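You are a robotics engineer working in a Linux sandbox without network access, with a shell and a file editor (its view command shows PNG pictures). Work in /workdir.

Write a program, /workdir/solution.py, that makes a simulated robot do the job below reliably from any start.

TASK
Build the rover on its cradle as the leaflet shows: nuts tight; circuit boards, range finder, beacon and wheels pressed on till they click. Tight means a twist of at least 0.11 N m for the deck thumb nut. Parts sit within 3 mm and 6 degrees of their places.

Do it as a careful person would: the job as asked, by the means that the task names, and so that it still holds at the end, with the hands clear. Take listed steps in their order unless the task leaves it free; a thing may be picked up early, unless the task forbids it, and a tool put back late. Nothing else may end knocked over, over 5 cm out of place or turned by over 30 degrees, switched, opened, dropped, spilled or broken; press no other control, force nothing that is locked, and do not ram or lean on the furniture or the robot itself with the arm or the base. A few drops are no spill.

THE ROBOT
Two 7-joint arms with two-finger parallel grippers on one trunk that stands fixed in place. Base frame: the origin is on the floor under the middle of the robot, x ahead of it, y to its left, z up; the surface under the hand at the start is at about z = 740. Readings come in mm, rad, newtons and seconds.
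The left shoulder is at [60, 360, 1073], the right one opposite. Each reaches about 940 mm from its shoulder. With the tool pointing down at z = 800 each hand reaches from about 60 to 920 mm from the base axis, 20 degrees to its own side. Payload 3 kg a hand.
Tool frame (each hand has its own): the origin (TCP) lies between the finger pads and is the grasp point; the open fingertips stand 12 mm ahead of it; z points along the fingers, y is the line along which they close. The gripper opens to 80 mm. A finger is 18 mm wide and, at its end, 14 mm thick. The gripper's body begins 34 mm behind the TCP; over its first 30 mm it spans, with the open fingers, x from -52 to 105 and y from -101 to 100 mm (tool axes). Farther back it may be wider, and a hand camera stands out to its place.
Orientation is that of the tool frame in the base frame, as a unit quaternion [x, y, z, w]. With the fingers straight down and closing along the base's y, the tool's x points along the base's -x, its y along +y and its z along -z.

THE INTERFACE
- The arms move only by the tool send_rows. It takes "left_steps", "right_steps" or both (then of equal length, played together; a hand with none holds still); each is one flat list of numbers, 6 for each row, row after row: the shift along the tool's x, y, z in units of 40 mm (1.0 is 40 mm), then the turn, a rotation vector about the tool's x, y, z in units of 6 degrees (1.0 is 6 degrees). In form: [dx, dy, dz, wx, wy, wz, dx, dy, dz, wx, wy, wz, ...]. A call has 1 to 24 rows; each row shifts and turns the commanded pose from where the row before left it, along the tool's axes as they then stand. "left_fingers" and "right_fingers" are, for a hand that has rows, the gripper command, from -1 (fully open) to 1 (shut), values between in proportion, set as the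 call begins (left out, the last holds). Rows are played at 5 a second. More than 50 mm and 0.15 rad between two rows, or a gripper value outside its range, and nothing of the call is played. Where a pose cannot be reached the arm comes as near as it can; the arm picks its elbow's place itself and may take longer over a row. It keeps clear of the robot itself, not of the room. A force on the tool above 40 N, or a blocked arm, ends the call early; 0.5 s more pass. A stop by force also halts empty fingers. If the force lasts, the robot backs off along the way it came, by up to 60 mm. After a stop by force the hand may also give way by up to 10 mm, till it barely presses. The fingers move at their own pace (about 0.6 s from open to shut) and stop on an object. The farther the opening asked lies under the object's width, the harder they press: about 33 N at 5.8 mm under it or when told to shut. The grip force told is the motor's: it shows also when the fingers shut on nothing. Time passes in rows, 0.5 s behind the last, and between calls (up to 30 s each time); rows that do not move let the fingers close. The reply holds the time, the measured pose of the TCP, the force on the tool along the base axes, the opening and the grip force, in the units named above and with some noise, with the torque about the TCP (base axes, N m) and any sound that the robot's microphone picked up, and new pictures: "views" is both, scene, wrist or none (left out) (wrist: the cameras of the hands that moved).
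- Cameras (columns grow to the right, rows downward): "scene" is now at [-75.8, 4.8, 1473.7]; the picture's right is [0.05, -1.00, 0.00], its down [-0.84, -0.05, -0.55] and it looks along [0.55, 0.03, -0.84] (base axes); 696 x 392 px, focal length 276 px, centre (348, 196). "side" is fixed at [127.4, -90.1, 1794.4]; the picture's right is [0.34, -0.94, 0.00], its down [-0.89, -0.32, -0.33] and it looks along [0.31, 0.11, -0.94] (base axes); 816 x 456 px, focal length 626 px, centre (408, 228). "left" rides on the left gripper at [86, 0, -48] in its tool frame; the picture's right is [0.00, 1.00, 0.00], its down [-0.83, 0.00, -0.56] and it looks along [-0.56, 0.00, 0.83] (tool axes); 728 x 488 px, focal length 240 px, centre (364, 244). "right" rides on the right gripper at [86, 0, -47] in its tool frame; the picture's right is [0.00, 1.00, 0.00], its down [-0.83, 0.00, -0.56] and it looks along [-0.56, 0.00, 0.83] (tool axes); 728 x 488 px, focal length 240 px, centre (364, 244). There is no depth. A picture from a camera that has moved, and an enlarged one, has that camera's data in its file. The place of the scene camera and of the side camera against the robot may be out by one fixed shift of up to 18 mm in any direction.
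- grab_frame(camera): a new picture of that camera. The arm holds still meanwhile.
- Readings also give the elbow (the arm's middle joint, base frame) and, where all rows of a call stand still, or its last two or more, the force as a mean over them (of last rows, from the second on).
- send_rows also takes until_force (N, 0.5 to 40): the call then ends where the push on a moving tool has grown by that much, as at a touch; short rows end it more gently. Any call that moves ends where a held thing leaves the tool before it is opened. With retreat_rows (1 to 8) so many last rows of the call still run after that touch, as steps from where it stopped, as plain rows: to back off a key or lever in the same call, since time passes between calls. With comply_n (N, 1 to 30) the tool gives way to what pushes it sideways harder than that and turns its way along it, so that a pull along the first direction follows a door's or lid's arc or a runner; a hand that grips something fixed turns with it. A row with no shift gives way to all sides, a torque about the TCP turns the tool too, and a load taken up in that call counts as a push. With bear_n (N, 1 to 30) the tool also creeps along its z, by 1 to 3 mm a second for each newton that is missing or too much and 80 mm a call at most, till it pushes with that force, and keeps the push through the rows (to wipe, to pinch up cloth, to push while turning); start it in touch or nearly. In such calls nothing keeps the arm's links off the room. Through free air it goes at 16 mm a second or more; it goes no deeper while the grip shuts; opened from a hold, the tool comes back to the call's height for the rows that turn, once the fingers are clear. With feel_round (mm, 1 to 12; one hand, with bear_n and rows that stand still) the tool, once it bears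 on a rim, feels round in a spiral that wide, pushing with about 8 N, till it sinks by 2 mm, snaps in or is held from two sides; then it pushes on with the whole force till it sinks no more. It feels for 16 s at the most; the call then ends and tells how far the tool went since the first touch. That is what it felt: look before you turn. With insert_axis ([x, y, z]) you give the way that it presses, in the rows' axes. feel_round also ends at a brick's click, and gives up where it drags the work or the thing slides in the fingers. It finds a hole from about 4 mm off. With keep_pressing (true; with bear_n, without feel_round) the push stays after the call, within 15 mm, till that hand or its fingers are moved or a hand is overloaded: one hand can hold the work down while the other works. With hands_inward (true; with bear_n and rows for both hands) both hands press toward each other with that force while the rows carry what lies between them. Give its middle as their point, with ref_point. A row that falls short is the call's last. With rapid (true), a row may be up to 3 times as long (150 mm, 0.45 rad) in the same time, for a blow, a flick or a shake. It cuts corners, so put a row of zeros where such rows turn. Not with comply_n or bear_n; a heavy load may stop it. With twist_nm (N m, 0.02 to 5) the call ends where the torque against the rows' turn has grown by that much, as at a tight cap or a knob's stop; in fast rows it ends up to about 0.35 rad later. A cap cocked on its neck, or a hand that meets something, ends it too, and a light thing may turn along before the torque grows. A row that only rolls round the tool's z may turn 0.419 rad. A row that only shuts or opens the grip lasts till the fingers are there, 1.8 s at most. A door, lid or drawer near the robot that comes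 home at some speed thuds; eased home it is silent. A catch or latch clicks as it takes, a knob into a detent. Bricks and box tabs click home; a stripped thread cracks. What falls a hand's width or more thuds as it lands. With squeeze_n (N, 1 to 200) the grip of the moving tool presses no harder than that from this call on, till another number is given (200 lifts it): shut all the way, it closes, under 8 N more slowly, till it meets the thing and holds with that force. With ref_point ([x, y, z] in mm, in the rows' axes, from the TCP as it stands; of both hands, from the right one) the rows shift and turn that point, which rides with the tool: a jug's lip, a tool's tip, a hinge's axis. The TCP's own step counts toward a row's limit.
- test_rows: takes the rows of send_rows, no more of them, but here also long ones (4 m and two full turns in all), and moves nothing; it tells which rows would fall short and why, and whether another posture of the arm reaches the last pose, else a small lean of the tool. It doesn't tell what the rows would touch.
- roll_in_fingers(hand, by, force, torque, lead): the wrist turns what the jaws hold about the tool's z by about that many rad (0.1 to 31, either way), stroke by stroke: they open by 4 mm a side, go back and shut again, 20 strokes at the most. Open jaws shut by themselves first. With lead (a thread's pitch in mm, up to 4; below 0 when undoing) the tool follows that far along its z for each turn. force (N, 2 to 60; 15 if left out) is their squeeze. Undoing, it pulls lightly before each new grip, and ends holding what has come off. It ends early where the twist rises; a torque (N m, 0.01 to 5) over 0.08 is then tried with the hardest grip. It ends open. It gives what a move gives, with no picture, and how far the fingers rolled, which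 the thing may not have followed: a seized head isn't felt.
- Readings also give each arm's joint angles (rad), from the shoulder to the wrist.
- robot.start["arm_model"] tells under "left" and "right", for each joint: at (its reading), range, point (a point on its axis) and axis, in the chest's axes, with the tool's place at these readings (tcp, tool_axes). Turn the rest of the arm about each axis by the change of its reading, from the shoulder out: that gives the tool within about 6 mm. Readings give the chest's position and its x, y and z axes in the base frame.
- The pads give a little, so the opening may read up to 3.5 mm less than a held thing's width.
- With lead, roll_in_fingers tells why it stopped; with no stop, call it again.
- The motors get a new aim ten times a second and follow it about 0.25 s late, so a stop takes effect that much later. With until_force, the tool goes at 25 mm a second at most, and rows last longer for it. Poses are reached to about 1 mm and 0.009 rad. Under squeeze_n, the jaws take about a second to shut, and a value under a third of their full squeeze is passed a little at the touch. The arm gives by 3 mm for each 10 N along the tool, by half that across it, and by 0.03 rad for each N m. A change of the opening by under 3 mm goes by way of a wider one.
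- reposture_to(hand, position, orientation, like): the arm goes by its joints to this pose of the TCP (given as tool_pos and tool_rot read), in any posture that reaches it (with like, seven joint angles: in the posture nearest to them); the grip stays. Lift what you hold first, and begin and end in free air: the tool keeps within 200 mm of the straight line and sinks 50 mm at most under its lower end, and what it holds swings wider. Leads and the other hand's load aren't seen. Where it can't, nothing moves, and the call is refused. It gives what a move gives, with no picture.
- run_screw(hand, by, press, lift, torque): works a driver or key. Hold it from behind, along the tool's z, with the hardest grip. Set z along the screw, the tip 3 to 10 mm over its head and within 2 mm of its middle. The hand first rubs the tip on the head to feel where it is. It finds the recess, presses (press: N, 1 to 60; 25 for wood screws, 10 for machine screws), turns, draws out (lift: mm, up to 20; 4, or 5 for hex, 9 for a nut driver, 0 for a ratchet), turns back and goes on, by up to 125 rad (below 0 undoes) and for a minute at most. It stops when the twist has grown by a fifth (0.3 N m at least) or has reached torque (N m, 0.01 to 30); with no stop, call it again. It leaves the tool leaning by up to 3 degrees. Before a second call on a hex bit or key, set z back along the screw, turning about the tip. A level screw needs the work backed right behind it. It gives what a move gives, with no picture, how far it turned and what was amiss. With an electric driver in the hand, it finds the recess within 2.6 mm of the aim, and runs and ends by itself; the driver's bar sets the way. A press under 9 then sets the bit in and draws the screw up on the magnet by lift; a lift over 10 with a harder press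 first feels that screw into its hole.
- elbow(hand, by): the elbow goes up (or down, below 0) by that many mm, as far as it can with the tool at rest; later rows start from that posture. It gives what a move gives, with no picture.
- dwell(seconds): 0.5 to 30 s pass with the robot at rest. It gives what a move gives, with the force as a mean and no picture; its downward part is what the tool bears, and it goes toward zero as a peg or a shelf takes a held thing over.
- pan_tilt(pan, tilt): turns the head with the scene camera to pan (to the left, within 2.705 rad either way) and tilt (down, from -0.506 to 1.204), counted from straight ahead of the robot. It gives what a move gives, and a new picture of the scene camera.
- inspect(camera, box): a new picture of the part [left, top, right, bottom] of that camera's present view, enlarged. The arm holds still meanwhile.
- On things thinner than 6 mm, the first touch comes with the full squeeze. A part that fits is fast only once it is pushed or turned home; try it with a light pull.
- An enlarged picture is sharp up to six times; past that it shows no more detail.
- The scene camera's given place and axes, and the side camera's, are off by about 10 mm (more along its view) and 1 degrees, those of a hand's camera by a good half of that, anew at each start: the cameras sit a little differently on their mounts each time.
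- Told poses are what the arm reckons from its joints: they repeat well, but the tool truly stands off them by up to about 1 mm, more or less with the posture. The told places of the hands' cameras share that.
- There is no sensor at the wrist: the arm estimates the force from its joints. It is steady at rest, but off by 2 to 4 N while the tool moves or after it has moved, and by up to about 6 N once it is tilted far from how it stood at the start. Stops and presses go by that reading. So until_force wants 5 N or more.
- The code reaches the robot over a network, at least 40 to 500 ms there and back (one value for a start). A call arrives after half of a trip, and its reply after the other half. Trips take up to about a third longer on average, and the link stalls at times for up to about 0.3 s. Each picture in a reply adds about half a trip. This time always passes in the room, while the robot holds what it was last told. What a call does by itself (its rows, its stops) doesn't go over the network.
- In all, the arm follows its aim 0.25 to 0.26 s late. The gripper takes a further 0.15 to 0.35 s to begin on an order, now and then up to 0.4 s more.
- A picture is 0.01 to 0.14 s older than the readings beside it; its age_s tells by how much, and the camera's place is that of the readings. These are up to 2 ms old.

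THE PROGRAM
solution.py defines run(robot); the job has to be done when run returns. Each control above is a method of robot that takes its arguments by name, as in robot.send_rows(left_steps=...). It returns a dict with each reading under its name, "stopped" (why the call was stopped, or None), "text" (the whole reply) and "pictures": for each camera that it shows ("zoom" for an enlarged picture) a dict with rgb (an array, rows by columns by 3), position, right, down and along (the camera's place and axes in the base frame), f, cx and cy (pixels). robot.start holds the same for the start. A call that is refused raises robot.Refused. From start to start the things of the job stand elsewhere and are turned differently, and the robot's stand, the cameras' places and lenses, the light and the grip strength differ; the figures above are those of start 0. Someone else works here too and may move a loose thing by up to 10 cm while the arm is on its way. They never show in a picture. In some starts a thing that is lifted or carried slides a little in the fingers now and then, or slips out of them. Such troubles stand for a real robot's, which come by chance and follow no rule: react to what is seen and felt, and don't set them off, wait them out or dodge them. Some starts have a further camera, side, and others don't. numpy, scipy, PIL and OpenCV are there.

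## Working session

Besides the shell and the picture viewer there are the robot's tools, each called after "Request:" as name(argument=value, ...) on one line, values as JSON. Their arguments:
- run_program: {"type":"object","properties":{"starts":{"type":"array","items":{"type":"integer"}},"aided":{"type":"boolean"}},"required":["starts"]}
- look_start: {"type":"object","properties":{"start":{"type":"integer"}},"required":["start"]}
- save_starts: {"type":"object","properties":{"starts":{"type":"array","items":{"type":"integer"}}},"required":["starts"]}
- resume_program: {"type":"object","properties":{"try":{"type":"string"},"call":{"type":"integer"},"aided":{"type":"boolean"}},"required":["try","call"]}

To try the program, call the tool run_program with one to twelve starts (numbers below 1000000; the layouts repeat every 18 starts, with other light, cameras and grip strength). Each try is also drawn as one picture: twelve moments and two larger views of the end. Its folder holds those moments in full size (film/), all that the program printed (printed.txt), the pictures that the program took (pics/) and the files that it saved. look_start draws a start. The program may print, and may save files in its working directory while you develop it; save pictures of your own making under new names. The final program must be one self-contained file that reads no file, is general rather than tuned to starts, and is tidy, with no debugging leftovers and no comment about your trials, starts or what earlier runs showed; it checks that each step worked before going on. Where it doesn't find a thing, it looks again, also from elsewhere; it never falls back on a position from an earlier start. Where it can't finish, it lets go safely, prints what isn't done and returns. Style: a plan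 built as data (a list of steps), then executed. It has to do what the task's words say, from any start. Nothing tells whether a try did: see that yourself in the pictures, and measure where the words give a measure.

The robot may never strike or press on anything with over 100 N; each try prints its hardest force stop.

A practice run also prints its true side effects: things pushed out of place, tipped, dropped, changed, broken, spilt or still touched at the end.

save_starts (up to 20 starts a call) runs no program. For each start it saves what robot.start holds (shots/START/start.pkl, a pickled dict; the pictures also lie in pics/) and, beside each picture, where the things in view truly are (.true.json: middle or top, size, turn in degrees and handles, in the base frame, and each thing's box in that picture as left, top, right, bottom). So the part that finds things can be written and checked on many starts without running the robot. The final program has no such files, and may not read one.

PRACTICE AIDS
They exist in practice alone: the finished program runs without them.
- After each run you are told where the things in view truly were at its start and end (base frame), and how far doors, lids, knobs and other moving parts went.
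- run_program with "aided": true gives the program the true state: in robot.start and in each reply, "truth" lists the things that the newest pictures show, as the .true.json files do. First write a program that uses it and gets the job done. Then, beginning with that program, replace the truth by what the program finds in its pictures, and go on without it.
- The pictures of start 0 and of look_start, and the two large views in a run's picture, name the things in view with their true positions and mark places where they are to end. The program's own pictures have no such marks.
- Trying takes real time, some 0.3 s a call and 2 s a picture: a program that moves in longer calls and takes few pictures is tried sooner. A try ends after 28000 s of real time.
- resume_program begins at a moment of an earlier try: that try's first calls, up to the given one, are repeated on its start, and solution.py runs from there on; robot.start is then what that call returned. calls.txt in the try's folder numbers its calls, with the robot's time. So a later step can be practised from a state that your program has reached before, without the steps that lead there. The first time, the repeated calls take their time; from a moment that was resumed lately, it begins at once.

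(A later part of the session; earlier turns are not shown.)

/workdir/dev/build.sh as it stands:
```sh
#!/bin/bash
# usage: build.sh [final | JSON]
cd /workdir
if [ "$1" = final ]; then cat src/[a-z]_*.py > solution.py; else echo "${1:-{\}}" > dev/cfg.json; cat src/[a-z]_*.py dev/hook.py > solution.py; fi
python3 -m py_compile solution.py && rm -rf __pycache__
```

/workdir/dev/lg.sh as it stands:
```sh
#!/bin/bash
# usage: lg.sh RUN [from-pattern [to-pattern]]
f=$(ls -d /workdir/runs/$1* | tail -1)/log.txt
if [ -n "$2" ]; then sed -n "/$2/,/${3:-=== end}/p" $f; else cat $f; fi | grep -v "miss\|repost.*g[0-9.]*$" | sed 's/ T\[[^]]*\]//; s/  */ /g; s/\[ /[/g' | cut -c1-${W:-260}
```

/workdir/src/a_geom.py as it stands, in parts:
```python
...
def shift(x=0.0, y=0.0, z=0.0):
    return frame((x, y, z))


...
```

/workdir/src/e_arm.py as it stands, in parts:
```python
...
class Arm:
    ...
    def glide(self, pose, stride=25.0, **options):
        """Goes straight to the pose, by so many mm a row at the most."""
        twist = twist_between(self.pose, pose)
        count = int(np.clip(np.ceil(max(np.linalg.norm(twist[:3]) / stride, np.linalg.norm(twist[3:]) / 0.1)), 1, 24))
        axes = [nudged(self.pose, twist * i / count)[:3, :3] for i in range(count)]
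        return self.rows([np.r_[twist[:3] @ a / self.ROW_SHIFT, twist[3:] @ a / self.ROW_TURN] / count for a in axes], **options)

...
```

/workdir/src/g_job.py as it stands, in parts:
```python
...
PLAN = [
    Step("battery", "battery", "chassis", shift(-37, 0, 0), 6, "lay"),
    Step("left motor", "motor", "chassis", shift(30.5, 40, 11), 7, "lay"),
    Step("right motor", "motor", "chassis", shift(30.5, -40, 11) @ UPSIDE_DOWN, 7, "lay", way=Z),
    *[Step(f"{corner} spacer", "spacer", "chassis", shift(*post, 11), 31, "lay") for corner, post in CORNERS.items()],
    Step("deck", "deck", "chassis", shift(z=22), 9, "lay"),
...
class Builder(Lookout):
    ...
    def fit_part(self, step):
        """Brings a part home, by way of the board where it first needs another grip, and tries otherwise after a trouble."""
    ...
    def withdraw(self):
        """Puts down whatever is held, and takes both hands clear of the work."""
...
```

```bash
cd /workdir; cat src/a_geom.py src/b_view.py
```

```text
import contextlib
import itertools

import cv2
import numpy as np
from scipy.spatial.transform import Rotation

cv2.setNumThreads(1)

# ----------------------------------------------------------------------------
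# Frames and solids (mm and degrees; a pose is a 4 x 4 matrix)
# ----------------------------------------------------------------------------

X, Y, Z = np.eye(3)
inverse = np.linalg.inv
MATERIALS = ["wood", "mat", "black", "yellow", "orange", "red", "green", "blue", "white", "shade", "metal", "hole"]
MAT, WHITE, SHADE, METAL = (MATERIALS.index(name) for name in ("mat", "white", "shade", "metal"))


def frame(place=(0, 0, 0), axes=np.eye(3)):
    pose = np.eye(4)
    pose[:3, :3], pose[:3, 3] = axes, place
    return pose


def shift(x=0.0, y=0.0, z=0.0):
    return frame((x, y, z))


def turn(axis, degrees):
    return frame(axes=Rotation.from_rotvec(np.radians(degrees) * np.asarray(axis, float)).as_matrix())


def moved(pose, points):
    return np.asarray(points) @ pose[:3, :3].T + pose[:3, 3]


def carried(poses, points):
    """The points as each of many poses moves them."""
    return points @ poses[:, :3, :3].transpose(0, 2, 1) + poses[:, None, :3, 3]


def nudged(pose, twist):
    """The pose shifted by twist[:3] and turned about its own origin by twist[3:] (rad)."""
    return frame(pose[:3, 3] + twist[:3], Rotation.from_rotvec(twist[3:]).as_matrix() @ pose[:3, :3])


def twist_between(a, b):
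    return np.r_[b[:3, 3] - a[:3, 3], Rotation.from_matrix(b[:3, :3] @ a[:3, :3].T).as_rotvec()]


def gap(a, b):
    """Distance and angle between two poses."""
    twist = twist_between(a, b)
    return np.linalg.norm(twist[:3]), np.degrees(np.linalg.norm(twist[3:]))


def tilt(pose):
    """How far the pose's z axis leans from the vertical, up or down."""
    return np.degrees(np.arccos(np.minimum(np.abs(pose[..., 2, 2]), 1)))


def unit(v):
    return v / np.maximum(np.linalg.norm(v, axis=-1, keepdims=True), 1e-9)


def lattice(xs, ys):
    return np.stack(np.meshgrid(xs, ys), -1)


def loft(material, rings, axis):
    """A convex solid through rings given as (outline, height along the axis)."""
    points = np.array([np.c_[outline, np.full(len(outline), height)] for outline, height in rings], float)
    return material, np.roll(points, axis + 1, axis=2)


def block(material, x, y, z, axis=2, radius=0.0, bevel=0.0):
    """A box between the given limits, rounded about one axis and bevelled at that axis's ends."""
    (a0, a1), (b0, b1), (low, high) = np.roll([sorted(x), sorted(y), sorted(z)], -axis - 1, axis=0)

    def outline(inset):
        r = max(radius - inset, 0.05) if radius else 0
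        k = inset + r
        corners = [(a1 - k, b1 - k), (a0 + k, b1 - k), (a0 + k, b0 + k), (a1 - k, b0 + k)]
        steps = np.linspace(0, 90, 5 if radius > 2.5 else 2) if radius else [0]
        return [(a + r * np.cos(t), b + r * np.sin(t))
                for i, (a, b) in enumerate(corners) for t in np.radians(90 * i + np.array(steps))]

    levels = [(bevel, low), (0, low + bevel), (0, high - bevel), (bevel, high)] if bevel else [(0, low), (0, high)]
    return loft(material, [(outline(inset), height) for inset, height in levels], axis)


def rod(material, centre, profile, axis=2, sides=24):
    """A turned solid; the profile lists (height, radius) with rising height."""
    t = np.arange(sides) * 2 * np.pi / sides
    circle = np.c_[np.cos(t), np.sin(t)]
    return loft(material, [(np.add(centre, r * circle), height) for height, r in profile], axis)


def placed(pose, solids):
    return [(material, moved(pose, rings)) for material, rings in solids]


class Shape:
    """A union of convex solids, with what is needed to cast rays at it and to find its edges."""

    def __init__(self, solids):
        self.solids = solids
        normals, offsets, materials, ends, faces, self.first = [], [], [], [], [], []
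        for material, rings in solids:
            m, n, _ = rings.shape
            ahead = np.roll(rings, -1, axis=1)
            sides = unit(np.cross(ahead[:-1] - rings[:-1], rings[1:] - rings[:-1])).reshape(-1, 3)
            up = unit(np.cross(rings[0], ahead[0]).sum(0))
            normal = np.vstack([sides, -up, up])
            base = len(materials)
            self.first.append(base)
            normals.append(normal)
            offsets.append((rings.reshape(-1, 3) @ normal.T).max(0))
            materials += [MATERIALS.index(material)] * len(normal)
            band = base + np.arange((m - 1) * n).reshape(m - 1, n)
            stack = np.vstack([np.full(n, base + len(sides)), band, np.full(n, base + len(sides) + 1)])
            ends += [np.stack([rings, ahead], 2).reshape(-1, 2, 3), np.stack([rings[:-1], rings[1:]], 2).reshape(-1, 2, 3)]
            faces += [np.stack([stack[:-1], stack[1:]], 2).reshape(-1, 2),
                      np.stack([np.roll(band, 1, axis=1), band], 2).reshape(-1, 2)]
        self.normals, self.offsets = np.vstack(normals), np.concatenate(offsets)
        self.materials, self.ends, self.faces = np.array(materials), np.vstack(ends), np.vstack(faces)
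        self.sharp = (self.normals[self.faces[:, 0]] * self.normals[self.faces[:, 1]]).sum(1) < 0.85
        self.spans = list(zip(self.first, self.first[1:] + [len(materials)]))
        self.hulls = [rings.reshape(-1, 3) for _, rings in solids]
        self.corners = np.vstack(self.hulls)
        self.low, self.high = self.corners.min(0), self.corners.max(0)
        self.middle, self.radius = (self.low + self.high) / 2, np.linalg.norm(self.high - self.low) / 2
        self.centres = np.array([hull.mean(0) for hull in self.hulls])
        self.radii = np.array([np.linalg.norm(hull - hull.mean(0), axis=1).max() for hull in self.hulls])

    def cast(self, origin, rays):
        """For unit rays from one origin: the distance to the first face hit, and that face (-1: none)."""
        depth, face = np.full(len(rays), np.inf), np.full(len(rays), -1)
        toward = self.centres - origin
        passing = (toward @ rays.T).clip(0) ** 2 >= ((toward ** 2).sum(1) - self.radii ** 2)[:, None]
        for solid in np.flatnonzero(passing.any(1)):
            (a, b), near = self.spans[solid], np.flatnonzero(passing[solid])
            slope = rays[near] @ self.normals[a:b].T
            slope[np.abs(slope) < 1e-9] = 1e-9
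            t = (self.offsets[a:b] - self.normals[a:b] @ origin) / slope
            enter = np.where(slope < 0, t, -np.inf)
            which = enter.argmax(1)
            enter = enter[np.arange(len(near)), which]
            hit = (enter > 0) & (enter < np.where(slope > 0, t, np.inf).min(1)) & (enter < depth[near])
            depth[near[hit]], face[near[hit]] = enter[hit], a + which[hit]
        return depth, face

    def looks(self, faces, pose):
        """The material that each face shows (-1: no face). White counts as shade unless it faces up."""
        material = np.where(faces >= 0, self.materials[faces], -1)
        return np.where((material == WHITE) & (self.normals[faces] @ pose[2, :3] < 0.5), SHADE, material)

    def distance(self, points):
        """Roughly how far each point lies outside the shape (below zero: inside)."""
        return np.maximum.reduceat(points @ self.normals.T - self.offsets, self.first, axis=1).min(1)

    def skin(self, spacing):
        """Points spread over the surface, edges and corners included."""
        found = []
        for _, rings in self.solids:
            middles = rings.mean(1, keepdims=True) + np.zeros_like(rings)
            mesh = np.concatenate([middles[:1], rings, middles[-1:]])
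            mesh = np.concatenate([mesh, mesh[:, :1]], 1)
            for axis in (0, 1):
                lengths = np.linalg.norm(np.diff(mesh, axis=axis), axis=2).max(1 - axis)
                at = np.concatenate([i + np.arange(0, 1, spacing / max(d, spacing)) for i, d in enumerate(lengths)])
                at = np.r_[at, len(lengths)]
                mesh = np.apply_along_axis(lambda line: np.interp(at, np.arange(len(line)), line), axis, mesh)
            found.append(mesh.reshape(-1, 3))
        points = np.vstack(found)
        points = points[np.argsort(-np.linalg.norm(points - self.middle, axis=1))]
        return points[np.unique(np.round(points / spacing * 1.3), axis=0, return_index=True)[1]]

    def outline(self, eye, spacing):
        """Points along the silhouettes and creases as seen from the eye, with the edges' directions."""
        front = (self.normals @ eye > self.offsets)[self.faces]
        ends = self.ends[(front[:, 0] != front[:, 1]) | (front[:, 0] & self.sharp)]
        step = ends[:, 1] - ends[:, 0]
        length = np.linalg.norm(np.cross(step, unit(ends[:, 0] - eye)), axis=1) + 1e-9
        total = np.cumsum(length)
        at = np.arange(spacing / 2, total[-1], max(spacing, total[-1] / 1500))
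        i = np.searchsorted(total, at)
        return ends[i, 1] - step[i] * ((total[i] - at) / length[i])[:, None], unit(step[i])


# ----------------------------------------------------------------------------
# Pictures and the fitting of shapes to them
# ----------------------------------------------------------------------------

# For each material: the scatter of its hue, and its colours from shade to glare. Wood and mat lead with their usual one.
PALETTE = {
    "wood": (0.025, [(145, 115, 74), (205, 166, 110), (105, 82, 50), (72, 55, 33), (60, 41, 20), (42, 31, 17)]),
    "mat": (0.018, [(55, 72, 80), (84, 106, 116), (38, 50, 55), (24, 32, 35)]),
    "black": (0.035, [(11, 12, 11), (16, 13, 9), (29, 23, 14), (31, 29, 26), (41, 35, 27), (56, 53, 49)]),
    "yellow": (0.056, [(68, 45, 7), (73, 51, 16), (83, 54, 4), (154, 112, 15), (165, 122, 31), (172, 134, 50)]),
    "orange": (0.04, [(152, 61, 12), (149, 63, 20), (157, 70, 31), (149, 72, 40), (155, 83, 57), (167, 105, 81), (88, 36, 10)]),
    "red": (0.048, [(71, 22, 16), (103, 22, 16), (97, 26, 20), (114, 44, 38), (114, 59, 53), (134, 95, 86)]),
    "green": (0.06, [(42, 69, 25), (53, 67, 28), (40, 85, 33), (39, 100, 38), (81, 114, 65)]),
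    "blue": (0.05, [(22, 35, 49), (38, 43, 51), (18, 52, 75), (27, 52, 71), (36, 67, 106), (56, 79, 111), (75, 90, 109)]),
    "white": (0.03, [(160, 152, 131), (164, 161, 152), (225, 216, 192)]),
    "shade": (0.024, [(62, 60, 53), (84, 68, 46), (99, 84, 62), (101, 92, 76)]),
    "metal": (0.05, [(45, 42, 36), (81, 80, 74), (106, 84, 55), (125, 112, 87), (203, 196, 177)])}
TO_HUES = np.array([[1 / 3, 1, 0], [1 / 3, -1, -1], [1 / 3, 0, 1]], np.float32)


def tone(rgb):
    return np.log(np.asarray(rgb, np.float32) + 20)


def sample(image, pixels):
    maps = np.asarray(pixels, np.float32).reshape(len(pixels), -1, 2)
    values = cv2.remap(image, maps, None, cv2.INTER_LINEAR, borderMode=cv2.BORDER_REPLICATE)
    return values.reshape(np.shape(pixels)[:-1] + image.shape[2:])


class View:
    """One picture of a hand's camera."""

    def __init__(self, picture, tool, mount, opening):
        self.tool, self.camera, self.opening = tool, tool @ mount, opening
        self.hand = [(PALM, tool)] + [(FINGER, tool @ pose) for pose in finger_poses(opening)]
        self.hiders, self.table = self.hand, None
        self.f, self.centre = picture["f"], np.array([picture["cx"], picture["cy"]]) - 0.5
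        self.rgb, self.size = picture["rgb"], np.array(picture["rgb"].shape[1::-1])
        self.tones = cv2.GaussianBlur(tone(self.rgb), (0, 0), 0.9)
        self.grain = 1.5 * np.median(np.abs(np.diff(self.tones[::7], axis=1))) + 0.002

    def project(self, points):
        local = moved(inverse(self.camera), points)
        return self.centre + self.f * local[..., :2] / np.maximum(local[..., 2:], 1.0)

    def rays(self, pixels):
        flat = (np.asarray(pixels, float) - self.centre) / self.f
        return unit(np.concatenate([flat, np.ones_like(flat[..., :1])], -1)) @ self.camera[:3, :3].T

    def at_height(self, pixels, z):
        rays, eye = self.rays(pixels), self.camera[:3, 3]
        return eye + rays * (z - eye[2]) / np.minimum(rays[..., 2:], -0.02)

    def inside(self, pixels, margin=0):
        return ((pixels >= margin) & (pixels <= self.size - 1 - margin)).all(-1)

    def pixel_size(self, points):
        return moved(inverse(self.camera), points)[..., 2].clip(50).mean() / self.f

    def cast(self, shape, pose, pixels):
        return shape.cast(moved(inverse(pose), self.camera[:3, 3]), self.rays(pixels) @ pose[:3, :3])

    def free_depth(self, pixels):
        """How far each pixel's ray goes before something other than the sought thing stops it."""
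        eye, rays, depth = self.camera[:3, 3], self.rays(pixels), np.full(len(pixels), np.inf)
        for shape, pose in self.hiders:
            toward = moved(pose, shape.middle) - eye
            if (rays @ toward).max(initial=0) ** 2 >= toward @ toward - shape.radius ** 2:
                depth = np.minimum(depth, shape.cast(moved(inverse(pose), eye), rays @ pose[:3, :3])[0])
        return depth

    def covered(self):
        """The pixels that the hand and the known things take up."""
        mask = np.zeros(self.size[::-1], np.uint8)
        for shape, pose in self.hiders:
            for hull in shape.hulls:
                pixels = self.project(moved(pose, hull)).clip(-9000, 9000).astype(np.int32)
                if (moved(inverse(self.camera) @ pose, hull)[:, 2] > 1).any():
                    cv2.fillConvexPoly(mask, cv2.convexHull(pixels), 1)
        return cv2.dilate(mask, np.ones((5, 5), np.uint8))

    def sort_colours(self, ground, light):
        """Judges the light by the wood and mat among the ground points, then rates each colour in the picture."""
        pixels = self.project(ground)
        pixels = pixels[self.inside(pixels)][:30000]
        usual = tone([PALETTE[name][1][0] for name in ("wood", "mat")])
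        lights = (sample(self.tones, pixels)[:, None] - usual).reshape(-1, 3) if len(pixels) else np.zeros((0, 3))
        for tolerance in (0.15, 0.08, 0.05):
            alike = lights[np.linalg.norm((lights - light) @ TO_HUES[:, 1:], axis=1) < tolerance]
            if len(alike) > 0.05 * len(pixels):
                light = np.median(alike @ TO_HUES, axis=0) @ np.linalg.inv(TO_HUES)
        levels = ((cv2.GaussianBlur(self.tones, (0, 0), 0.8) - tone(0)) / 0.025).astype(np.int32)
        codes = (levels[..., 0] << 14) + (levels[..., 1] << 7) + levels[..., 2]
        present = np.bincount(codes.ravel()) > 0
        self.codes = (np.cumsum(present, dtype=np.int32) - 1)[codes]
        hues = ((((np.flatnonzero(present)[:, None] >> [14, 7, 0]) & 127) + 0.5) * 0.025 + tone(0)) @ TO_HUES
        density = []
        for scatter, colours in PALETTE.values():
            scatter = np.hypot(scatter, 0.015 + self.grain)
            apart = (hues[:, None] - np.minimum(tone(colours) + light, tone(255)) @ TO_HUES) / [0.22, scatter, scatter]
            density.append((1 + (apart ** 2).sum(2).min(1) / 8) ** -5.5 * (0.04 / scatter) ** 2)
        density = np.array(density)
        rivalry = np.where(np.arange(len(density)) <= MAT, 2.0, 0.3)[:, None] * density
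        rivals = np.array([np.delete(rivalry, [i, METAL], 0).max(0) for i in range(len(density))])
        self.table = np.vstack([density / (density + rivals + 0.002), np.full(len(hues), 0.5)]).T.astype(np.float32)
        self.table[:, SHADE] = self.table[:, [WHITE, SHADE]].max(1)
        self.table[:, METAL] = 0.6 * (density[METAL] / (density[METAL] + 0.01)) * (1 - 0.5 * self.table[:, :2].max(1))
        return light

    def likeness(self, pixels, material=slice(None)):
        """From 0 to 1: how much the pixels look like a material, or like each."""
        x, y = np.moveaxis(np.round(pixels).clip(0, self.size - 1).astype(int), -1, 0)
        return self.table[self.codes[y, x], material]


def doubt(across, up, tilt, yaw, axes=np.eye(3)):
    """The covariance of a pose that is known to within so many mm and degrees; across and tilt may be pairs."""
    spread = np.kron(np.eye(2), axes) * np.r_[np.ones(2) * across, up, np.radians(np.r_[np.ones(2) * tilt, yaw])]
    return spread @ spread.T


class Edges:
    """The visible edge points of a shape in a view, each with the picture's edges found beside it."""

    def __init__(self, view, shape, pose, reach):
        self.view = view
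        eye = view.camera[:3, 3]
        scale = view.pixel_size(moved(pose, shape.corners))
        points, along = shape.outline(moved(inverse(pose), eye), 4 * scale)
        world = moved(pose, points)
        pixels = view.project(world)
        world, along, pixels = (values[view.inside(pixels, 3)] for values in (world, along, pixels))
        across = unit(view.project(world + 0.1 * along @ pose[:3, :3].T) - pixels)[:, ::-1] * [1, -1]
        distance = np.linalg.norm(world - eye, axis=1)
        (depth_a, face_a), (depth_b, face_b) = (view.cast(shape, pose, pixels + s * across) for s in (-0.8, 0.8))
        kinds = shape.looks(np.c_[face_a, face_b], pose)
        creased = (shape.normals[face_a] * shape.normals[face_b]).sum(1) < 0.9
        keep = np.maximum(depth_a, depth_b) > distance - 0.4 - 3 * scale
        keep &= np.where((kinds < 0).any(1), (kinds >= 0).any(1), creased | (shape.materials[face_a] != shape.materials[face_b]))
        for s in (-1, 1):
            keep[keep] = view.free_depth(pixels[keep] + s * across[keep] * (2 + 0.3 / scale)) > distance[keep] - 1.5
        self.points, self.across, self.kinds, self.count = world[keep], across[keep], kinds[keep], keep.sum()
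        if self.count:
            local = moved(inverse(view.camera), self.points)
            self.scale = local[:, 2:] / view.f
            direction = np.c_[self.across, -(self.across * local[:, :2]).sum(1) / local[:, 2]] @ view.camera[:3, :3].T
            self.slopes = np.c_[direction, np.cross(self.points - pose[:3, 3], direction)]
            self.noise = (0.05 + 0.5 * scale) ** 2 * (1 + self.count / 60)
            self.bias = doubt(0.1, 0.1, 0.1, 0.1)
            self.bias[:3, :3] += np.outer(pose[:3, 3] - eye, pose[:3, 3] - eye) * (0.15 / shape.radius) ** 2
            self.search(pixels[keep], max(reach / scale, 4.0))

    def search(self, pixels, reach):
        """Keeps the four likeliest edges on the line across each point."""
        view, across = self.view, self.across
        steps = np.arange(-np.ceil(reach) - 2, np.ceil(reach) + 3)
        line = pixels[:, None] + steps[:, None] * across[:, None]
        aside = (across[:, ::-1] * [1, -1])[:, None]
        tones = sum(sample(view.tones, line + k * aside) for k in (-2, 0, 2)) / 3
        slope = np.linalg.norm(tones[:, 2:] - tones[:, :-2], axis=2) / 2
        before, here, after = slope[:, :-2], slope[:, 1:-1], slope[:, 2:]
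        peak = (here > before) & (here >= after)
        offsets = steps[2:-2] + np.where(peak, 0.5 * (after - before) / np.maximum(2 * here - before - after, 1e-6), 0)
        strength = (here - 1.5 * view.grain).clip(0)
        strength = peak * strength / (strength + 0.03) * view.inside(line[:, 2:-2], 2)
        strength *= np.minimum(1, 1.5 * here / cv2.dilate(here, np.ones((1, 9), np.uint8)).clip(1e-6))
        if view.table is not None:
            strength *= self.colour_support(line[:, 2:-2])
        best = np.argsort(-strength * np.exp(-0.5 * (offsets / reach) ** 2), axis=1)[:, :4]
        self.strength = np.take_along_axis(strength, best, 1)
        self.offsets = np.take_along_axis(offsets, best, 1) * self.scale

    def colour_support(self, line):
        """How well the colours on both sides of each place on the lines suit the expected materials."""
        support = np.ones(line.shape[:2])
        for side, sign in enumerate((-1, 1)):
            own, other = self.kinds[:, [side]], self.kinds[:, [1 - side]]
            pixels = line + sign * 3 * self.across[:, None]
            support *= np.where(own >= 0, np.minimum(1, 0.25 + 1.5 * self.view.likeness(pixels, own)),
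                                1 - 0.6 * self.view.likeness(pixels, other) * (other < METAL))
        return support

    def match(self, twists, spread):
        """For each twist of the pose and each point: the miss in mm that is left, and how well it is borne out."""
        miss = self.offsets - (twists @ self.slopes.T)[..., None]
        share = self.strength * np.exp(-0.5 * (miss / np.maximum(spread, 0.9 * self.scale)) ** 2)
        total = share.sum(2)
        return (share * miss).sum(2) / (total + 1e-9), total / (total + 0.25)


def fit(sights, pose, covariance, reach, expected=None):
    """Draws the pose to where the shapes' edges are in the views; sights lists (view, shape).

    Each stage halves the reach, and follows several first guesses side by side.
    Gives the pose and the share of the edges that the pictures bear out.
    """
    expected, prior, support = pose if expected is None else expected, inverse(covariance), 0.0
    around = np.radians(range(0, 360, 45))
    guesses = np.zeros((len(around) + 1, 6))
    guesses[1:, :3] = np.c_[np.cos(around), np.sin(around)] @ sights[-1][0].camera[:3, :2].T
    for span in reach / 2 ** np.arange(np.ceil(np.log2(max(reach / 0.6, 1))) + 1):
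        seen = [edges for edges in (Edges(view, shape, pose, span) for view, shape in sights) if edges.count > 5]
        if not seen:
            break
        twists, home = 0.6 * span * guesses, twist_between(pose, expected)
        for spread in span * np.array([0.5, 0.4, 0.3, 0.25, 0.2, 0.2]):
            information, pull = prior, ((home - twists) @ prior)[..., None]
            for edges in seen:
                miss, weight = edges.match(twists, spread)
                weighted = edges.slopes.T * weight[:, None] / edges.noise
                sure = weighted @ edges.slopes
                damping = inverse(np.eye(6) + sure @ edges.bias)
                information, pull = information + damping @ sure, pull + damping @ (weighted @ miss[..., None])
            twists = twists + np.linalg.solve(information, pull)[..., 0]
        supports = np.hstack([edges.match(twists, max(0.15 * span, 0.12))[1] for edges in seen]).mean(1)
        supports -= 0.01 * np.log1p(((twists - home) @ prior * (twists - home)).sum(1))
        pose, support = nudged(pose, twists[supports.argmax()]), supports.max()
    return pose, support


def best_fit(sights, pose, covariance, reach, expected=None):
    """The best of several fits that set out from all round the pose."""
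    expected = pose if expected is None else expected
    steps = np.vstack([np.zeros(3), np.eye(3), -np.eye(3)]) @ sights[-1][0].tool[:3, :3].T
    return max((fit(sights, shift(*0.8 * reach * step) @ pose, covariance, reach, expected) for step in steps),
               key=lambda result: result[1])


def belied(view, shape, pose):
    """Whether the view should show the shape at this pose, and does not."""
    edges = Edges(view, shape, pose, 1.0)
    return edges.count > 40 and edges.match(np.zeros((1, 6)), 0.3)[1].mean() < 0.25


def calibrate(views):
    """The camera's true mount, from pictures of the fingers at different openings with the arm at rest."""
    grid = np.arange(-18, 19, 2.0)
    offsets = np.array(list(itertools.product(grid, grid, grid)))
    pad = Shape(FINGER.solids[:1]).skin(4.0)
    greys, score = [cv2.GaussianBlur(view.tones.mean(2), (0, 0), 2) for view in views], 0
    for view, grey in zip(views, greys):
        view.hiders, view.camera = [], inverse(view.tool) @ view.camera
        points = np.vstack([moved(pose, pad) for pose in finger_poses(view.opening)])
        darker = np.max(greys, axis=0) - grey
        score = score + sample(darker.clip(0, 0.5) - grey, view.project(points + offsets[:, None])).mean(1)
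    sights = [(view, Shape([solid for pose in finger_poses(view.opening) for solid in placed(pose, FINGER.solids)]))
              for view in views]
    pose, support = fit(sights, shift(*offsets[score.argmax()]), doubt(8, 8, 1.5, 1.5), 4.0)
    return inverse(pose) @ views[0].camera, support
```

```bash
cd /workdir; sed -n '120,200p' dev/hook.py; ls runs/028_start242/*.pkl | tr '\n' ' '
```

```text
        else: arm.glide(shift(*d) @ arm.pose)
        log('   DROPPED', d); arm.jaws(80); arm.jaws(0)
    _insert(self, step)
Builder.insert = insert
_wwr = wrong_way_round
def wrong_way_round(view, wheel):
    r = _wwr(view, wheel); log('   wheel side', 'FLIP' if r else 'kept', 'eye', unit(moved(inverse(wheel), view.camera[:3, 3]))[2].round(2)); return r
_fit_part = Builder.fit_part
def fit_part(self, step):
    if step.name in self.scene.rover or any(w in step.name for w in CFG.get('skip', ())): return
    _flush()
    log(f'=== {step.name} after call {_N[0]} real {time.time()-_T0:.0f}s cpu {time.process_time():.0f}s')
    st = dict(self.link.readings); st['pictures'] = {a.name: a.lens for a in self.arms}
    pickle.dump(dict(scene=_dump_scene(), start=st, arms=[(a.mount, a.light) for a in self.arms]), open(f'state_{_N[0]}.pkl', 'wb'))
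    if step.name == CFG.get('stop'): raise SystemError('stop')
    if step.name in CFG.get('topple', {}): topple(self, step, CFG['topple'][step.name])
    _fit_part(self, step)
    if step.name in self.scene.rover:
        p = self.scene.rover[step.name].pose; log('   SEATED', tstr(step.kind.aligned(self.seat(step), p), p))
Builder.fit_part = fit_part
_binit = Builder.__init__
def binit(self, robot):
    _B[0] = self
    if robot.start['clock'] < 1: return _binit(self, robot)
    d = pickle.load(open(f"/workdir/runs/{CFG['try']}/state_{CFG.get('state', CFG['call'])}.pkl", 'rb')); _N[0] = CFG['call']
    now = dict(robot.start); robot.start = d['start']; _binit(self, robot)
    self.link.readings.update({k: v for k, v in now.items() if k != 'pictures'})
    self.scene = _load_scene(d['scene'])
    for a, (m, l) in zip(self.arms, d['arms']): a.mount, a.light = m, l
    self.find_bench = lambda: None
Builder.__init__ = binit
_run = run
def run(robot):
    try:
        if CFG.get('exp'): exec(open('/workdir/dev/' + CFG['exp']).read(), dict(globals(), b=Builder(robot), robot=robot))
        else: _run(robot)
    except Exception as e:
        log(traceback.format_exc()); print('EXC', repr(e)[:80], 'call', _N[0])
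    _flush(); log(f'=== end real {time.time()-_T0:.0f}s cpu {time.process_time():.0f}s')
runs/028_start242/state_112.pkl runs/028_start242/state_135.pkl runs/028_start242/state_156.pkl runs/028_start242/state_176.pkl runs/028_start242/state_196.pkl runs/028_start242/state_224.pkl runs/028_start242/state_25.pkl runs/028_start242/state_47.pkl runs/028_start242/state_68.pkl runs/028_start242/state_90.pkl 
```

```bash
cd /workdir; dev/build.sh '{"try":"028_start242","call":224,"stop":"front left nut"}'
```

```text
(no output)
```

Request:
resume_program(try="028_start242", call=224)

```text
start 242: the program ran to its end; ended at 800 s after 29 calls; force stops 0; side effects: none; picture: runs/029_start242/film.png
truly, at the start (base frame, mm): gear motor middle [531.0, 106.0, 759.0], turned 82.0 degrees; gear motor middle [532.0, -205.0, 759.0], turned 97.0 degrees; battery pack middle [600.0, -290.0, 757.0], turned 74.0 degrees; deck spacer middle [443.0, 303.0, 751.0], turned 156.0 degrees; deck spacer middle [369.0, 5.0, 751.0], turned 97.0 degrees; deck spacer middle [369.0, -21.0, 746.0], turned 90.0 degrees; deck spacer middle [691.0, 129.0, 759.0], turned -49.0 degrees; rover deck middle [607.0, 230.0, 764.0], turned 75.0 degrees; deck thumb nut middle [498.0, 41.0, 754.0], turned 119.0 degrees; deck thumb nut middle [407.0, -290.0, 754.0], turned -80.0 degrees; deck thumb nut middle [369.0, -165.0, 746.0], turned -163.0 degrees; deck thumb nut middle [388.0, -243.0, 754.0], turned -88.0 degrees; rover controller middle [600.0, -436.0, 749.0], turned -163.0 degrees; motor shield middle [502.0, -347.0, 757.0], turned 21.0 degrees; range finder middle [575.0, -148.0, 769.0], turned -124.0 degrees; rover beacon middle [393.0, 194.0, 765.0], turned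 123.0 degrees
truly, at the end (base frame, mm): gear motor middle [608.0, -8.0, 787.0], turned 53.0 degrees; gear motor middle [607.0, -102.0, 787.0], turned 124.0 degrees; battery pack middle [540.0, -54.0, 785.0], turned -90.0 degrees; deck spacer middle [500.0, -94.0, 787.0], turned 113.0 degrees; deck spacer middle [652.0, -95.0, 787.0], turned 57.0 degrees; deck spacer middle [501.0, -14.0, 787.0], turned -180.0 degrees; deck spacer middle [653.0, -15.0, 787.0], turned -67.0 degrees; rover deck middle [577.0, -54.0, 805.0], turned -91.0 degrees; deck thumb nut middle [653.0, -15.0, 807.0], turned 84.0 degrees; deck thumb nut middle [403.0, -293.0, 754.0], turned -80.0 degrees; deck thumb nut middle [653.0, -95.0, 807.0], turned 148.0 degrees; deck thumb nut middle [384.0, -246.0, 754.0], turned -88.0 degrees; rover controller middle [600.0, -436.0, 749.0], turned -163.0 degrees; motor shield middle [498.0, -350.0, 757.0], turned 21.0 degrees; range finder middle [571.0, -152.0, 769.0], turned -125.0 degrees; rover beacon middle [391.0, 191.0, 765.0], turned 122.0 degrees
EXC SystemError('stop') call 253
```

```bash
cd /workdir; W=230 dev/lg.sh 029_start242 | head -60
```

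```text
=== rear right nut after call 224 real 797s cpu 1s
 plan right nut direct=True w=19 take [370.56 -164.57 761.44] [180. 0. -3.] leave [653.71 -93.53 818.5 ] [-180. 0.3 -15.2] q=[0.42 0.66 0. 1.81 0.01 0.68 -2.46] 0.2s
 plan right nut direct=True w=19 take [389.34 -242.26 762.47] [180. 0. -14.3] leave [653.7 -93.53 815.5 ] [-180. 0.3 -15.2] q=[0.42 0.66 0. 1.8 0.01 0.68 -2.46] 0.2s
 plan right nut direct=True w=19 take [408.18 -289. 762.47] [180. 0. -23.6] leave [653.7 -93.53 815.5 ] [-180. 0.3 -15.2] q=[0.42 0.66 0. 1.8 0.01 0.68 -2.46] 0.2s
#227 596s send_r r 1 {'right_fingers': 0.35} -> [370.8, -164.5, 871.5] F[0.7, -0.2, 0.8] w25.5 g0.0
 spot nut v[228] | 0.51 [366.38 -164.8 740.92] [0.7 0.3 1.1]
 plan right nut direct=True w=19 take [366.38 -164.8 759.47] [180. 0. 1.1] leave [653.72 -93.53 820.5 ] [-180. 0.3 -15.2] q=[0.42 0.65 0. 1.81 0.01 0.69 -2.46] 0.1s
#229 598s send_r r 3 -> [366.0, -165.0, 799.2] F[1.2, -0.6, 0.7] w25.5 g0.0
 refit nut v[228, 230] s=0.58 d=[-0.77 0. -0.04] [0.4 0.4 -0.1]
#231 600s send_r r 1 -> [365.0, -164.7, 782.3] F[1.3, -0.5, 2.0] w25.5 g0.1
#232 602s send_r r 1 {'until_force': 8} -> [365.9, -165.0, 758.7] F[0.4, -0.8, 0.7] w25.5 g0.1
#233 603s send_r r 1 {'right_fingers': 1.0} -> [365.9, -165.1, 758.7] F[0.2, -0.8, 1.4] w18.6 g35.3
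#234 604s send_r r 3 -> [366.7, -165.5, 818.7] F[1.2, -0.7, 0.6] w18.6 g35.3
#237 610s send_r r 1 -> [653.4, -94.0, 865.7] F[0.8, -1.1, 1.0] w18.6 g34.6
 refit nut v[238] s=0.61 d=[0.41 -0.09 -0.01] [-0.1 -0.2 -0.1]
 refit nut v[238] s=0.61 d=[0.57 -0.11 0.08] [-0.1 -0.4 0. ]
 rover v[238] s=0.52 d=[-1.7 -0.12 -0.52] [-0. -0.3 -0.3] at [575.36 -53.55 775.45] [-0.1 -0.1 -0.4]
 refit deck v[238] s=0.66 d=[-0.06 -0.18 0.06] [-0.1 -0. -0.1]
#239 612s send_r r 2 -> [651.6, -93.7, 834.2] F[0.3, -0.9, 2.0] w18.6 g35.4
 refit nut v[240] s=0.62 d=[0.12 -0. 0.08] [-0. 0.1 -0. ]
 refit nut v[240] s=0.63 d=[0.23 -0.04 0.15] [-0.1 0.1 -0.1]
 rover v[238, 240] s=0.44 d=[-0.18 0.36 -0.26] [0.1 0.1 -0. ] at [575.18 -53.19 775.18] [0. 0. -0.4]
 refit deck v[238, 240] s=0.41 d=[-0.01 -0.08 0.08] [-0.1 -0. -0.1]
#241 615s send_r r 1 -> [650.7, -94.6, 827.8] F[0.8, 0.4, 2.3] w18.6 g34.9
#242 616s send_r r 6 {'until_force': 8} -> [651.2, -94.7, 824.7] F[1.0, -0.9, 2.2] w18.6 g34.9 STOP<row 6 (right hand): the force on the tool changed by as much as was asked>
#243 622s send_r r 5 {'bear_n': 8, 'insert_axis': [0.0, 0.0, 1.0], 'feel_round': 3} -> [652.2, -94.1, 824.6] F[1.1, -1.3, 1.2] w18.6 g34.7 q[0.41 0.64 0.02 1.81 -0.02 0.69 -2.44] the right tool went since the first touch: [0.8, 0.
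 short 5.22 off [1.15 0.15 -0. ] [-0.3 0.3 -0.3]
#244 641s roll_i r {'by': 6.5, 'force': 20, 'torque': 0.17, 'lead': 0.8} -> [651.6, -94.1, 823.9] F[0.2, -0.3, 1.7] w30.0 g0.0 q[0.75 0.68 -0.36 1.8 0.35 0.73 0.7 ] fingers rolled: 6.493 strokes: 3
#245 642s send_r r 1 {'until_force': 8} -> [652.6, -93.7, 818.4] F[0.7, -0.2, 1.7] w30.0 g0.0
#246 694s roll_i r {'by': 13, 'force': 20, 'torque': 0.17, 'lead': 0.8} -> [652.6, -94.7, 816.9] F[0.1, 1.1, 1.9] w31.2 g0.1 q[0.64 0.67 -0.24 1.81 0.22 0.69 1.23] fingers rolled: 13.003 strokes: 5
#247 695s send_r r 1 {'until_force': 8} -> [652.6, -94.4, 818.8] F[1.1, 0.3, 1.0] w31.2 g0.1
#248 746s roll_i r {'by': 13, 'force': 20, 'torque': 0.17, 'lead': 0.8} -> [652.3, -94.1, 817.6] F[-1.2, -0.9, 0.5] w31.2 g0.1 q[0.65 0.67 -0.25 1.81 0.24 0.69 1.64] fingers rolled: 13.003 strokes: 5
#249 748s send_r r 5 {'until_force': 8} -> [652.3, -93.9, 818.1] F[0.7, -1.2, 2.1] w31.2 g0.1
#250 784s roll_i r {'by': 13, 'force': 20, 'torque': 0.17, 'lead': 0.8} -> [652.7, -94.5, 818.3] F[1.1, -1.1, 1.5] w31.2 g0.0 q[0.31 0.65 0.12 1.82 -0.13 0.67 -0.01] fingers rolled: 5.428 strokes: 4 STOP<the twist at the wrist ros
#251 785s send_r r 1 {'until_force': 8} -> [652.7, -94.5, 818.2] F[1.0, -1.3, 0.9] w31.2 g0.0
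#252 798s roll_i r {'by': 13, 'force': 20, 'torque': 0.17, 'lead': 0.8} -> [652.6, -94.4, 818.3] F[1.3, -1.1, 1.1] w30.8 g0.1 q[0.31 0.66 0.12 1.81 -0.12 0.68 0.03] fingers rolled: 0.017 strokes: 2 STOP<the twist at the wrist rose
#253 800s send_r r 2 -> [652.3, -94.7, 863.0] F[0.7, -0.3, 0.8] w30.8 g0.0
 SEATED [0. 0. 0.] [0. 0. 0.]
=== front left nut after call 253 real 1289s cpu 4s
Traceback (most recent call last):
 File "solution.py", line 1934, in run
 else: _run(robot)
 ~~~~^^^^^^^
 File "solution.py", line 1775, in run
 builder.fit_part(to_do[0])
 ~~~~~~~~~~~~~~~~^^^^^^^^^^
 File "solution.py", line 1913, in fit_part
 if step.name == CFG.get('stop'): raise SystemError('stop')
 ^^^^^^^^^^^^^^^^^^^^^^^^^
SystemError: stop

=== end real 1289s cpu 4s
```

```bash
cd /workdir; cat > dev/exp_askew.py <<'E'
_j = Arm.jaws; _once = []
def _jaws(self, opening, _j=_j, _once=_once):
    if opening == 0 and not _once:
        _once.append(1); self.glide(self.pose @ shift(2.8, 0, 0))
    _j(self, opening)
Arm.jaws = _jaws
b.fit_part(next(s for s in PLAN if s.name == 'rear right nut'))
b.withdraw()
E
dev/build.sh '{"try":"028_start242","call":224,"exp":"exp_askew.py"}'
```

```text
(no output)
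```

Request:
resume_program(try="028_start242", call=224)

```text
start 242: the program ran to its end; ended at 803 s after 32 calls; force stops 0; side effects: none; picture: runs/030_start242/film.png
truly, at the start (base frame, mm): gear motor middle [531.0, 106.0, 759.0], turned 82.0 degrees; gear motor middle [532.0, -205.0, 759.0], turned 97.0 degrees; battery pack middle [600.0, -290.0, 757.0], turned 74.0 degrees; deck spacer middle [443.0, 303.0, 751.0], turned 156.0 degrees; deck spacer middle [369.0, 5.0, 751.0], turned 97.0 degrees; deck spacer middle [369.0, -21.0, 746.0], turned 90.0 degrees; deck spacer middle [691.0, 129.0, 759.0], turned -49.0 degrees; rover deck middle [607.0, 230.0, 764.0], turned 75.0 degrees; deck thumb nut middle [498.0, 41.0, 754.0], turned 119.0 degrees; deck thumb nut middle [407.0, -290.0, 754.0], turned -80.0 degrees; deck thumb nut middle [369.0, -165.0, 746.0], turned -163.0 degrees; deck thumb nut middle [388.0, -243.0, 754.0], turned -88.0 degrees; rover controller middle [600.0, -436.0, 749.0], turned -163.0 degrees; motor shield middle [502.0, -347.0, 757.0], turned 21.0 degrees; range finder middle [575.0, -148.0, 769.0], turned -124.0 degrees; rover beacon middle [393.0, 194.0, 765.0], turned 123.0 degrees
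truly, at the end (base frame, mm): gear motor middle [608.0, -8.0, 787.0], turned 53.0 degrees; gear motor middle [606.0, -102.0, 787.0], turned 124.0 degrees; battery pack middle [539.0, -54.0, 785.0], turned -91.0 degrees; deck spacer middle [652.0, -95.0, 787.0], turned 57.0 degrees; deck spacer middle [501.0, -13.0, 787.0], turned -180.0 degrees; deck spacer middle [653.0, -15.0, 787.0], turned -67.0 degrees; rover deck middle [577.0, -54.0, 805.0], turned -91.0 degrees; deck thumb nut middle [653.0, -15.0, 807.0], turned 84.0 degrees; deck thumb nut middle [403.0, -293.0, 754.0], turned -80.0 degrees; deck thumb nut middle [652.0, -95.0, 807.0], turned 146.0 degrees; deck thumb nut middle [384.0, -246.0, 754.0], turned -88.0 degrees; rover controller middle [600.0, -436.0, 749.0], turned -163.0 degrees; motor shield middle [498.0, -350.0, 757.0], turned 21.0 degrees; range finder middle [571.0, -152.0, 769.0], turned -125.0 degrees; rover beacon middle [391.0, 192.0, 765.0], turned 122.0 degrees; rover wheel middle [638.0, 96.0, 778.0], turned -1.0 degrees
```

```bash
cd /workdir; W=200 dev/lg.sh 030_start242 | sed -n '8,45p'
```

```text
#229 598s send_r r 3 -> [366.2, -164.3, 799.4] F[1.1, -0.7, 0.6] w25.5 g0.0
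 refit nut v[228, 230] s=0.56 d=[-1.06 0.13 -0.66] [0.9 0.6 -1.1]
#231 600s send_r r 1 -> [365.7, -164.3, 781.2] F[1.2, -0.5, 2.1] w25.5 g0.0
#232 602s send_r r 1 {'until_force': 8} -> [364.5, -165.5, 758.8] F[0.1, -0.9, 0.5] w25.5 g0.1
#233 603s send_r r 1 -> [366.2, -164.9, 758.7] F[-3.3, -0.7, 2.2] w25.5 g0.1
#234 604s send_r r 1 {'right_fingers': 1.0} -> [366.4, -165.2, 758.7] F[-2.5, -0.6, 2.4] w18.6 g34.8
#235 606s send_r r 3 -> [367.6, -165.1, 818.8] F[1.9, -1.5, 0.7] w18.6 g35.0
#238 611s send_r r 1 -> [654.1, -93.9, 867.0] F[1.2, -2.3, 1.1] w18.6 g35.4
 refit nut v[239] s=0.60 d=[0.49 -0.03 0.7 ] [0.5 1.5 -0. ]
 refit nut v[239] s=0.62 d=[0.42 0.01 0.73] [0.7 1.9 -0.1]
 rover v[239] s=0.51 d=[-1.58 -0.03 0.31] [-0. -0.2 -0.3] at [575.48 -53.46 776.28] [-0. -0. -0.3]
 refit deck v[239] s=0.65 d=[-0.04 -0.17 0.06] [-0.1 -0. -0.1]
#240 613s send_r r 2 -> [652.6, -94.2, 832.9] F[1.6, -1.1, 2.3] w18.6 g34.9
 refit nut v[241] s=0.60 d=[0.04 -0.02 0.03] [-0. 0. -0.1]
 refit nut v[241] s=0.63 d=[0.05 -0.02 0.08] [0.1 0.3 0. ]
 rover v[239, 241] s=0.41 d=[-0.27 0.42 -0.59] [0.1 0.2 -0. ] at [575.21 -53.05 775.69] [0. 0.1 -0.4]
 refit deck v[239, 241] s=0.42 d=[-0.09 -0.12 0.07] [-0.1 -0. -0. ]
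#242 615s send_r r 1 -> [650.6, -94.1, 829.9] F[0.0, -1.4, 0.9] w18.6 g35.1
#243 617s send_r r 7 {'until_force': 8} -> [652.1, -94.3, 824.5] F[1.3, -1.6, 1.9] w18.6 g34.7 STOP<row 5 (right hand): the force on the tool changed by as much as was asked>
#244 622s send_r r 5 {'bear_n': 8, 'insert_axis': [-0.02, -0.0, 1.0], 'feel_round': 3} -> [652.6, -94.6, 824.5] F[0.5, -1.6, 1.7] w18.6 g34.3 q[0.43 0.64 -0.01 1.82 -0.01 0.67 -2.44] the right tool we
 short 4.77 off [1.15 -0.5 -0. ] [0. 0.2 0. ]
#245 642s roll_i r {'by': 6.5, 'force': 20, 'torque': 0.17, 'lead': 0.8} -> [652.2, -93.5, 823.9] F[0.6, -0.3, 2.0] w31.2 g0.1 q[0.78 0.68 -0.38 1.81 0.34 0.71 0.7 ] fingers rolled: 6.493 strokes: 3
#246 643s send_r r 1 {'until_force': 8} -> [651.5, -95.0, 819.5] F[1.2, -0.4, 1.1] w31.2 g0.0
#247 694s roll_i r {'by': 13, 'force': 20, 'torque': 0.17, 'lead': 0.8} -> [652.4, -94.0, 817.1] F[-0.1, 1.2, 2.5] w31.2 g0.0 q[0.65 0.67 -0.24 1.81 0.22 0.68 1.21] fingers rolled: 13.003 strokes: 5
#248 695s send_r r 1 {'until_force': 8} -> [652.2, -93.8, 819.2] F[0.6, 0.4, 1.1] w31.2 g0.0
#249 746s roll_i r {'by': 13, 'force': 20, 'torque': 0.17, 'lead': 0.8} -> [652.1, -94.7, 817.9] F[0.1, -1.0, 0.1] w31.2 g0.1 q[0.65 0.67 -0.24 1.82 0.25 0.68 1.63] fingers rolled: 13.003 strokes: 5
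#250 748s send_r r 5 {'until_force': 8} -> [652.5, -94.4, 818.2] F[1.6, -0.3, 1.1] w31.2 g0.0
#251 784s roll_i r {'by': 13, 'force': 20, 'torque': 0.17, 'lead': 0.8} -> [652.4, -94.6, 817.4] F[0.4, -1.1, 0.8] w31.2 g0.0 q[0.32 0.66 0.11 1.81 -0.1 0.68 0.08] fingers rolled: 5.882 strokes: 4 STO
#252 785s send_r r 1 {'until_force': 8} -> [652.4, -94.6, 819.6] F[0.3, -1.2, 1.0] w31.2 g0.1
#253 797s roll_i r {'by': 13, 'force': 20, 'torque': 0.17, 'lead': 0.8} -> [652.3, -94.4, 819.3] F[2.0, -0.6, 2.5] w29.6 g0.1 q[0.33 0.65 0.09 1.82 -0.09 0.67 0.14] fingers rolled: 0.035 strokes: 2 ST
#254 799s send_r r 2 -> [651.7, -94.5, 864.5] F[0.7, -0.3, 0.4] w29.6 g0.0
 SEATED [0. 0. 0.] [0. 0. 0.]
=== end real 491s cpu 4s
```

```bash
cd /workdir; cat > dev/exp_askew.py <<'E'
_j = Arm.jaws; _once = []
def _jaws(self, opening, _j=_j, _once=_once):
    if opening == 0 and not _once:
        _once.append(1); self.glide(self.pose @ shift(-2.8, 0, 0))
    _j(self, opening)
Arm.jaws = _jaws
def _unwind(self, place): raise SystemError('stop')
Arm.unwind = _unwind
b.fit_part(next(s for s in PLAN if s.name == 'rear right nut'))
E
dev/build.sh '{"try":"028_start242","call":224,"exp":"exp_askew.py"}'
```

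```text
(no output)
```

Request:
resume_program(try="028_start242", call=224)

```text
start 242: the program ran to its end; ended at 708 s after 50 calls; force stops 0; side effects: none; picture: runs/031_start242/film.png
truly, at the start (base frame, mm): gear motor middle [531.0, 106.0, 759.0], turned 82.0 degrees; gear motor middle [532.0, -205.0, 759.0], turned 97.0 degrees; battery pack middle [600.0, -290.0, 757.0], turned 74.0 degrees; deck spacer middle [443.0, 303.0, 751.0], turned 156.0 degrees; deck spacer middle [369.0, 5.0, 751.0], turned 97.0 degrees; deck spacer middle [369.0, -21.0, 746.0], turned 90.0 degrees; deck spacer middle [691.0, 129.0, 759.0], turned -49.0 degrees; rover deck middle [607.0, 230.0, 764.0], turned 75.0 degrees; deck thumb nut middle [498.0, 41.0, 754.0], turned 119.0 degrees; deck thumb nut middle [407.0, -290.0, 754.0], turned -80.0 degrees; deck thumb nut middle [369.0, -165.0, 746.0], turned -163.0 degrees; deck thumb nut middle [388.0, -243.0, 754.0], turned -88.0 degrees; rover controller middle [600.0, -436.0, 749.0], turned -163.0 degrees; motor shield middle [502.0, -347.0, 757.0], turned 21.0 degrees; range finder middle [575.0, -148.0, 769.0], turned -124.0 degrees; rover beacon middle [393.0, 194.0, 765.0], turned 123.0 degrees
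truly, at the end (base frame, mm): gear motor middle [606.0, -7.0, 787.0], turned 54.0 degrees; gear motor middle [606.0, -101.0, 787.0], turned 123.0 degrees; battery pack middle [539.0, -54.0, 785.0], turned -90.0 degrees; deck spacer middle [500.0, -14.0, 787.0], turned -180.0 degrees; deck spacer middle [652.0, -15.0, 787.0], turned -67.0 degrees; rover deck middle [576.0, -54.0, 805.0], turned -90.0 degrees; deck thumb nut middle [652.0, -14.0, 807.0], turned 84.0 degrees; deck thumb nut middle [403.0, -293.0, 754.0], turned -80.0 degrees; deck thumb nut middle [651.0, -94.0, 811.0], turned -133.0 degrees; deck thumb nut middle [384.0, -245.0, 754.0], turned -88.0 degrees; rover controller middle [600.0, -436.0, 749.0], turned -163.0 degrees; motor shield middle [497.0, -350.0, 757.0], turned 21.0 degrees; range finder middle [570.0, -152.0, 769.0], turned -124.0 degrees; rover beacon middle [390.0, 192.0, 765.0], turned 122.0 degrees; rover wheel middle [638.0, 96.0, 778.0], turned -2.0 degrees; rover wheel middle [636.0, -204.0, 778.0], turned -179.0 degrees
237 tool; the commanded pose is now the measured one; 239 the part is not where it was; EXC SystemError('stop') call 274
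```

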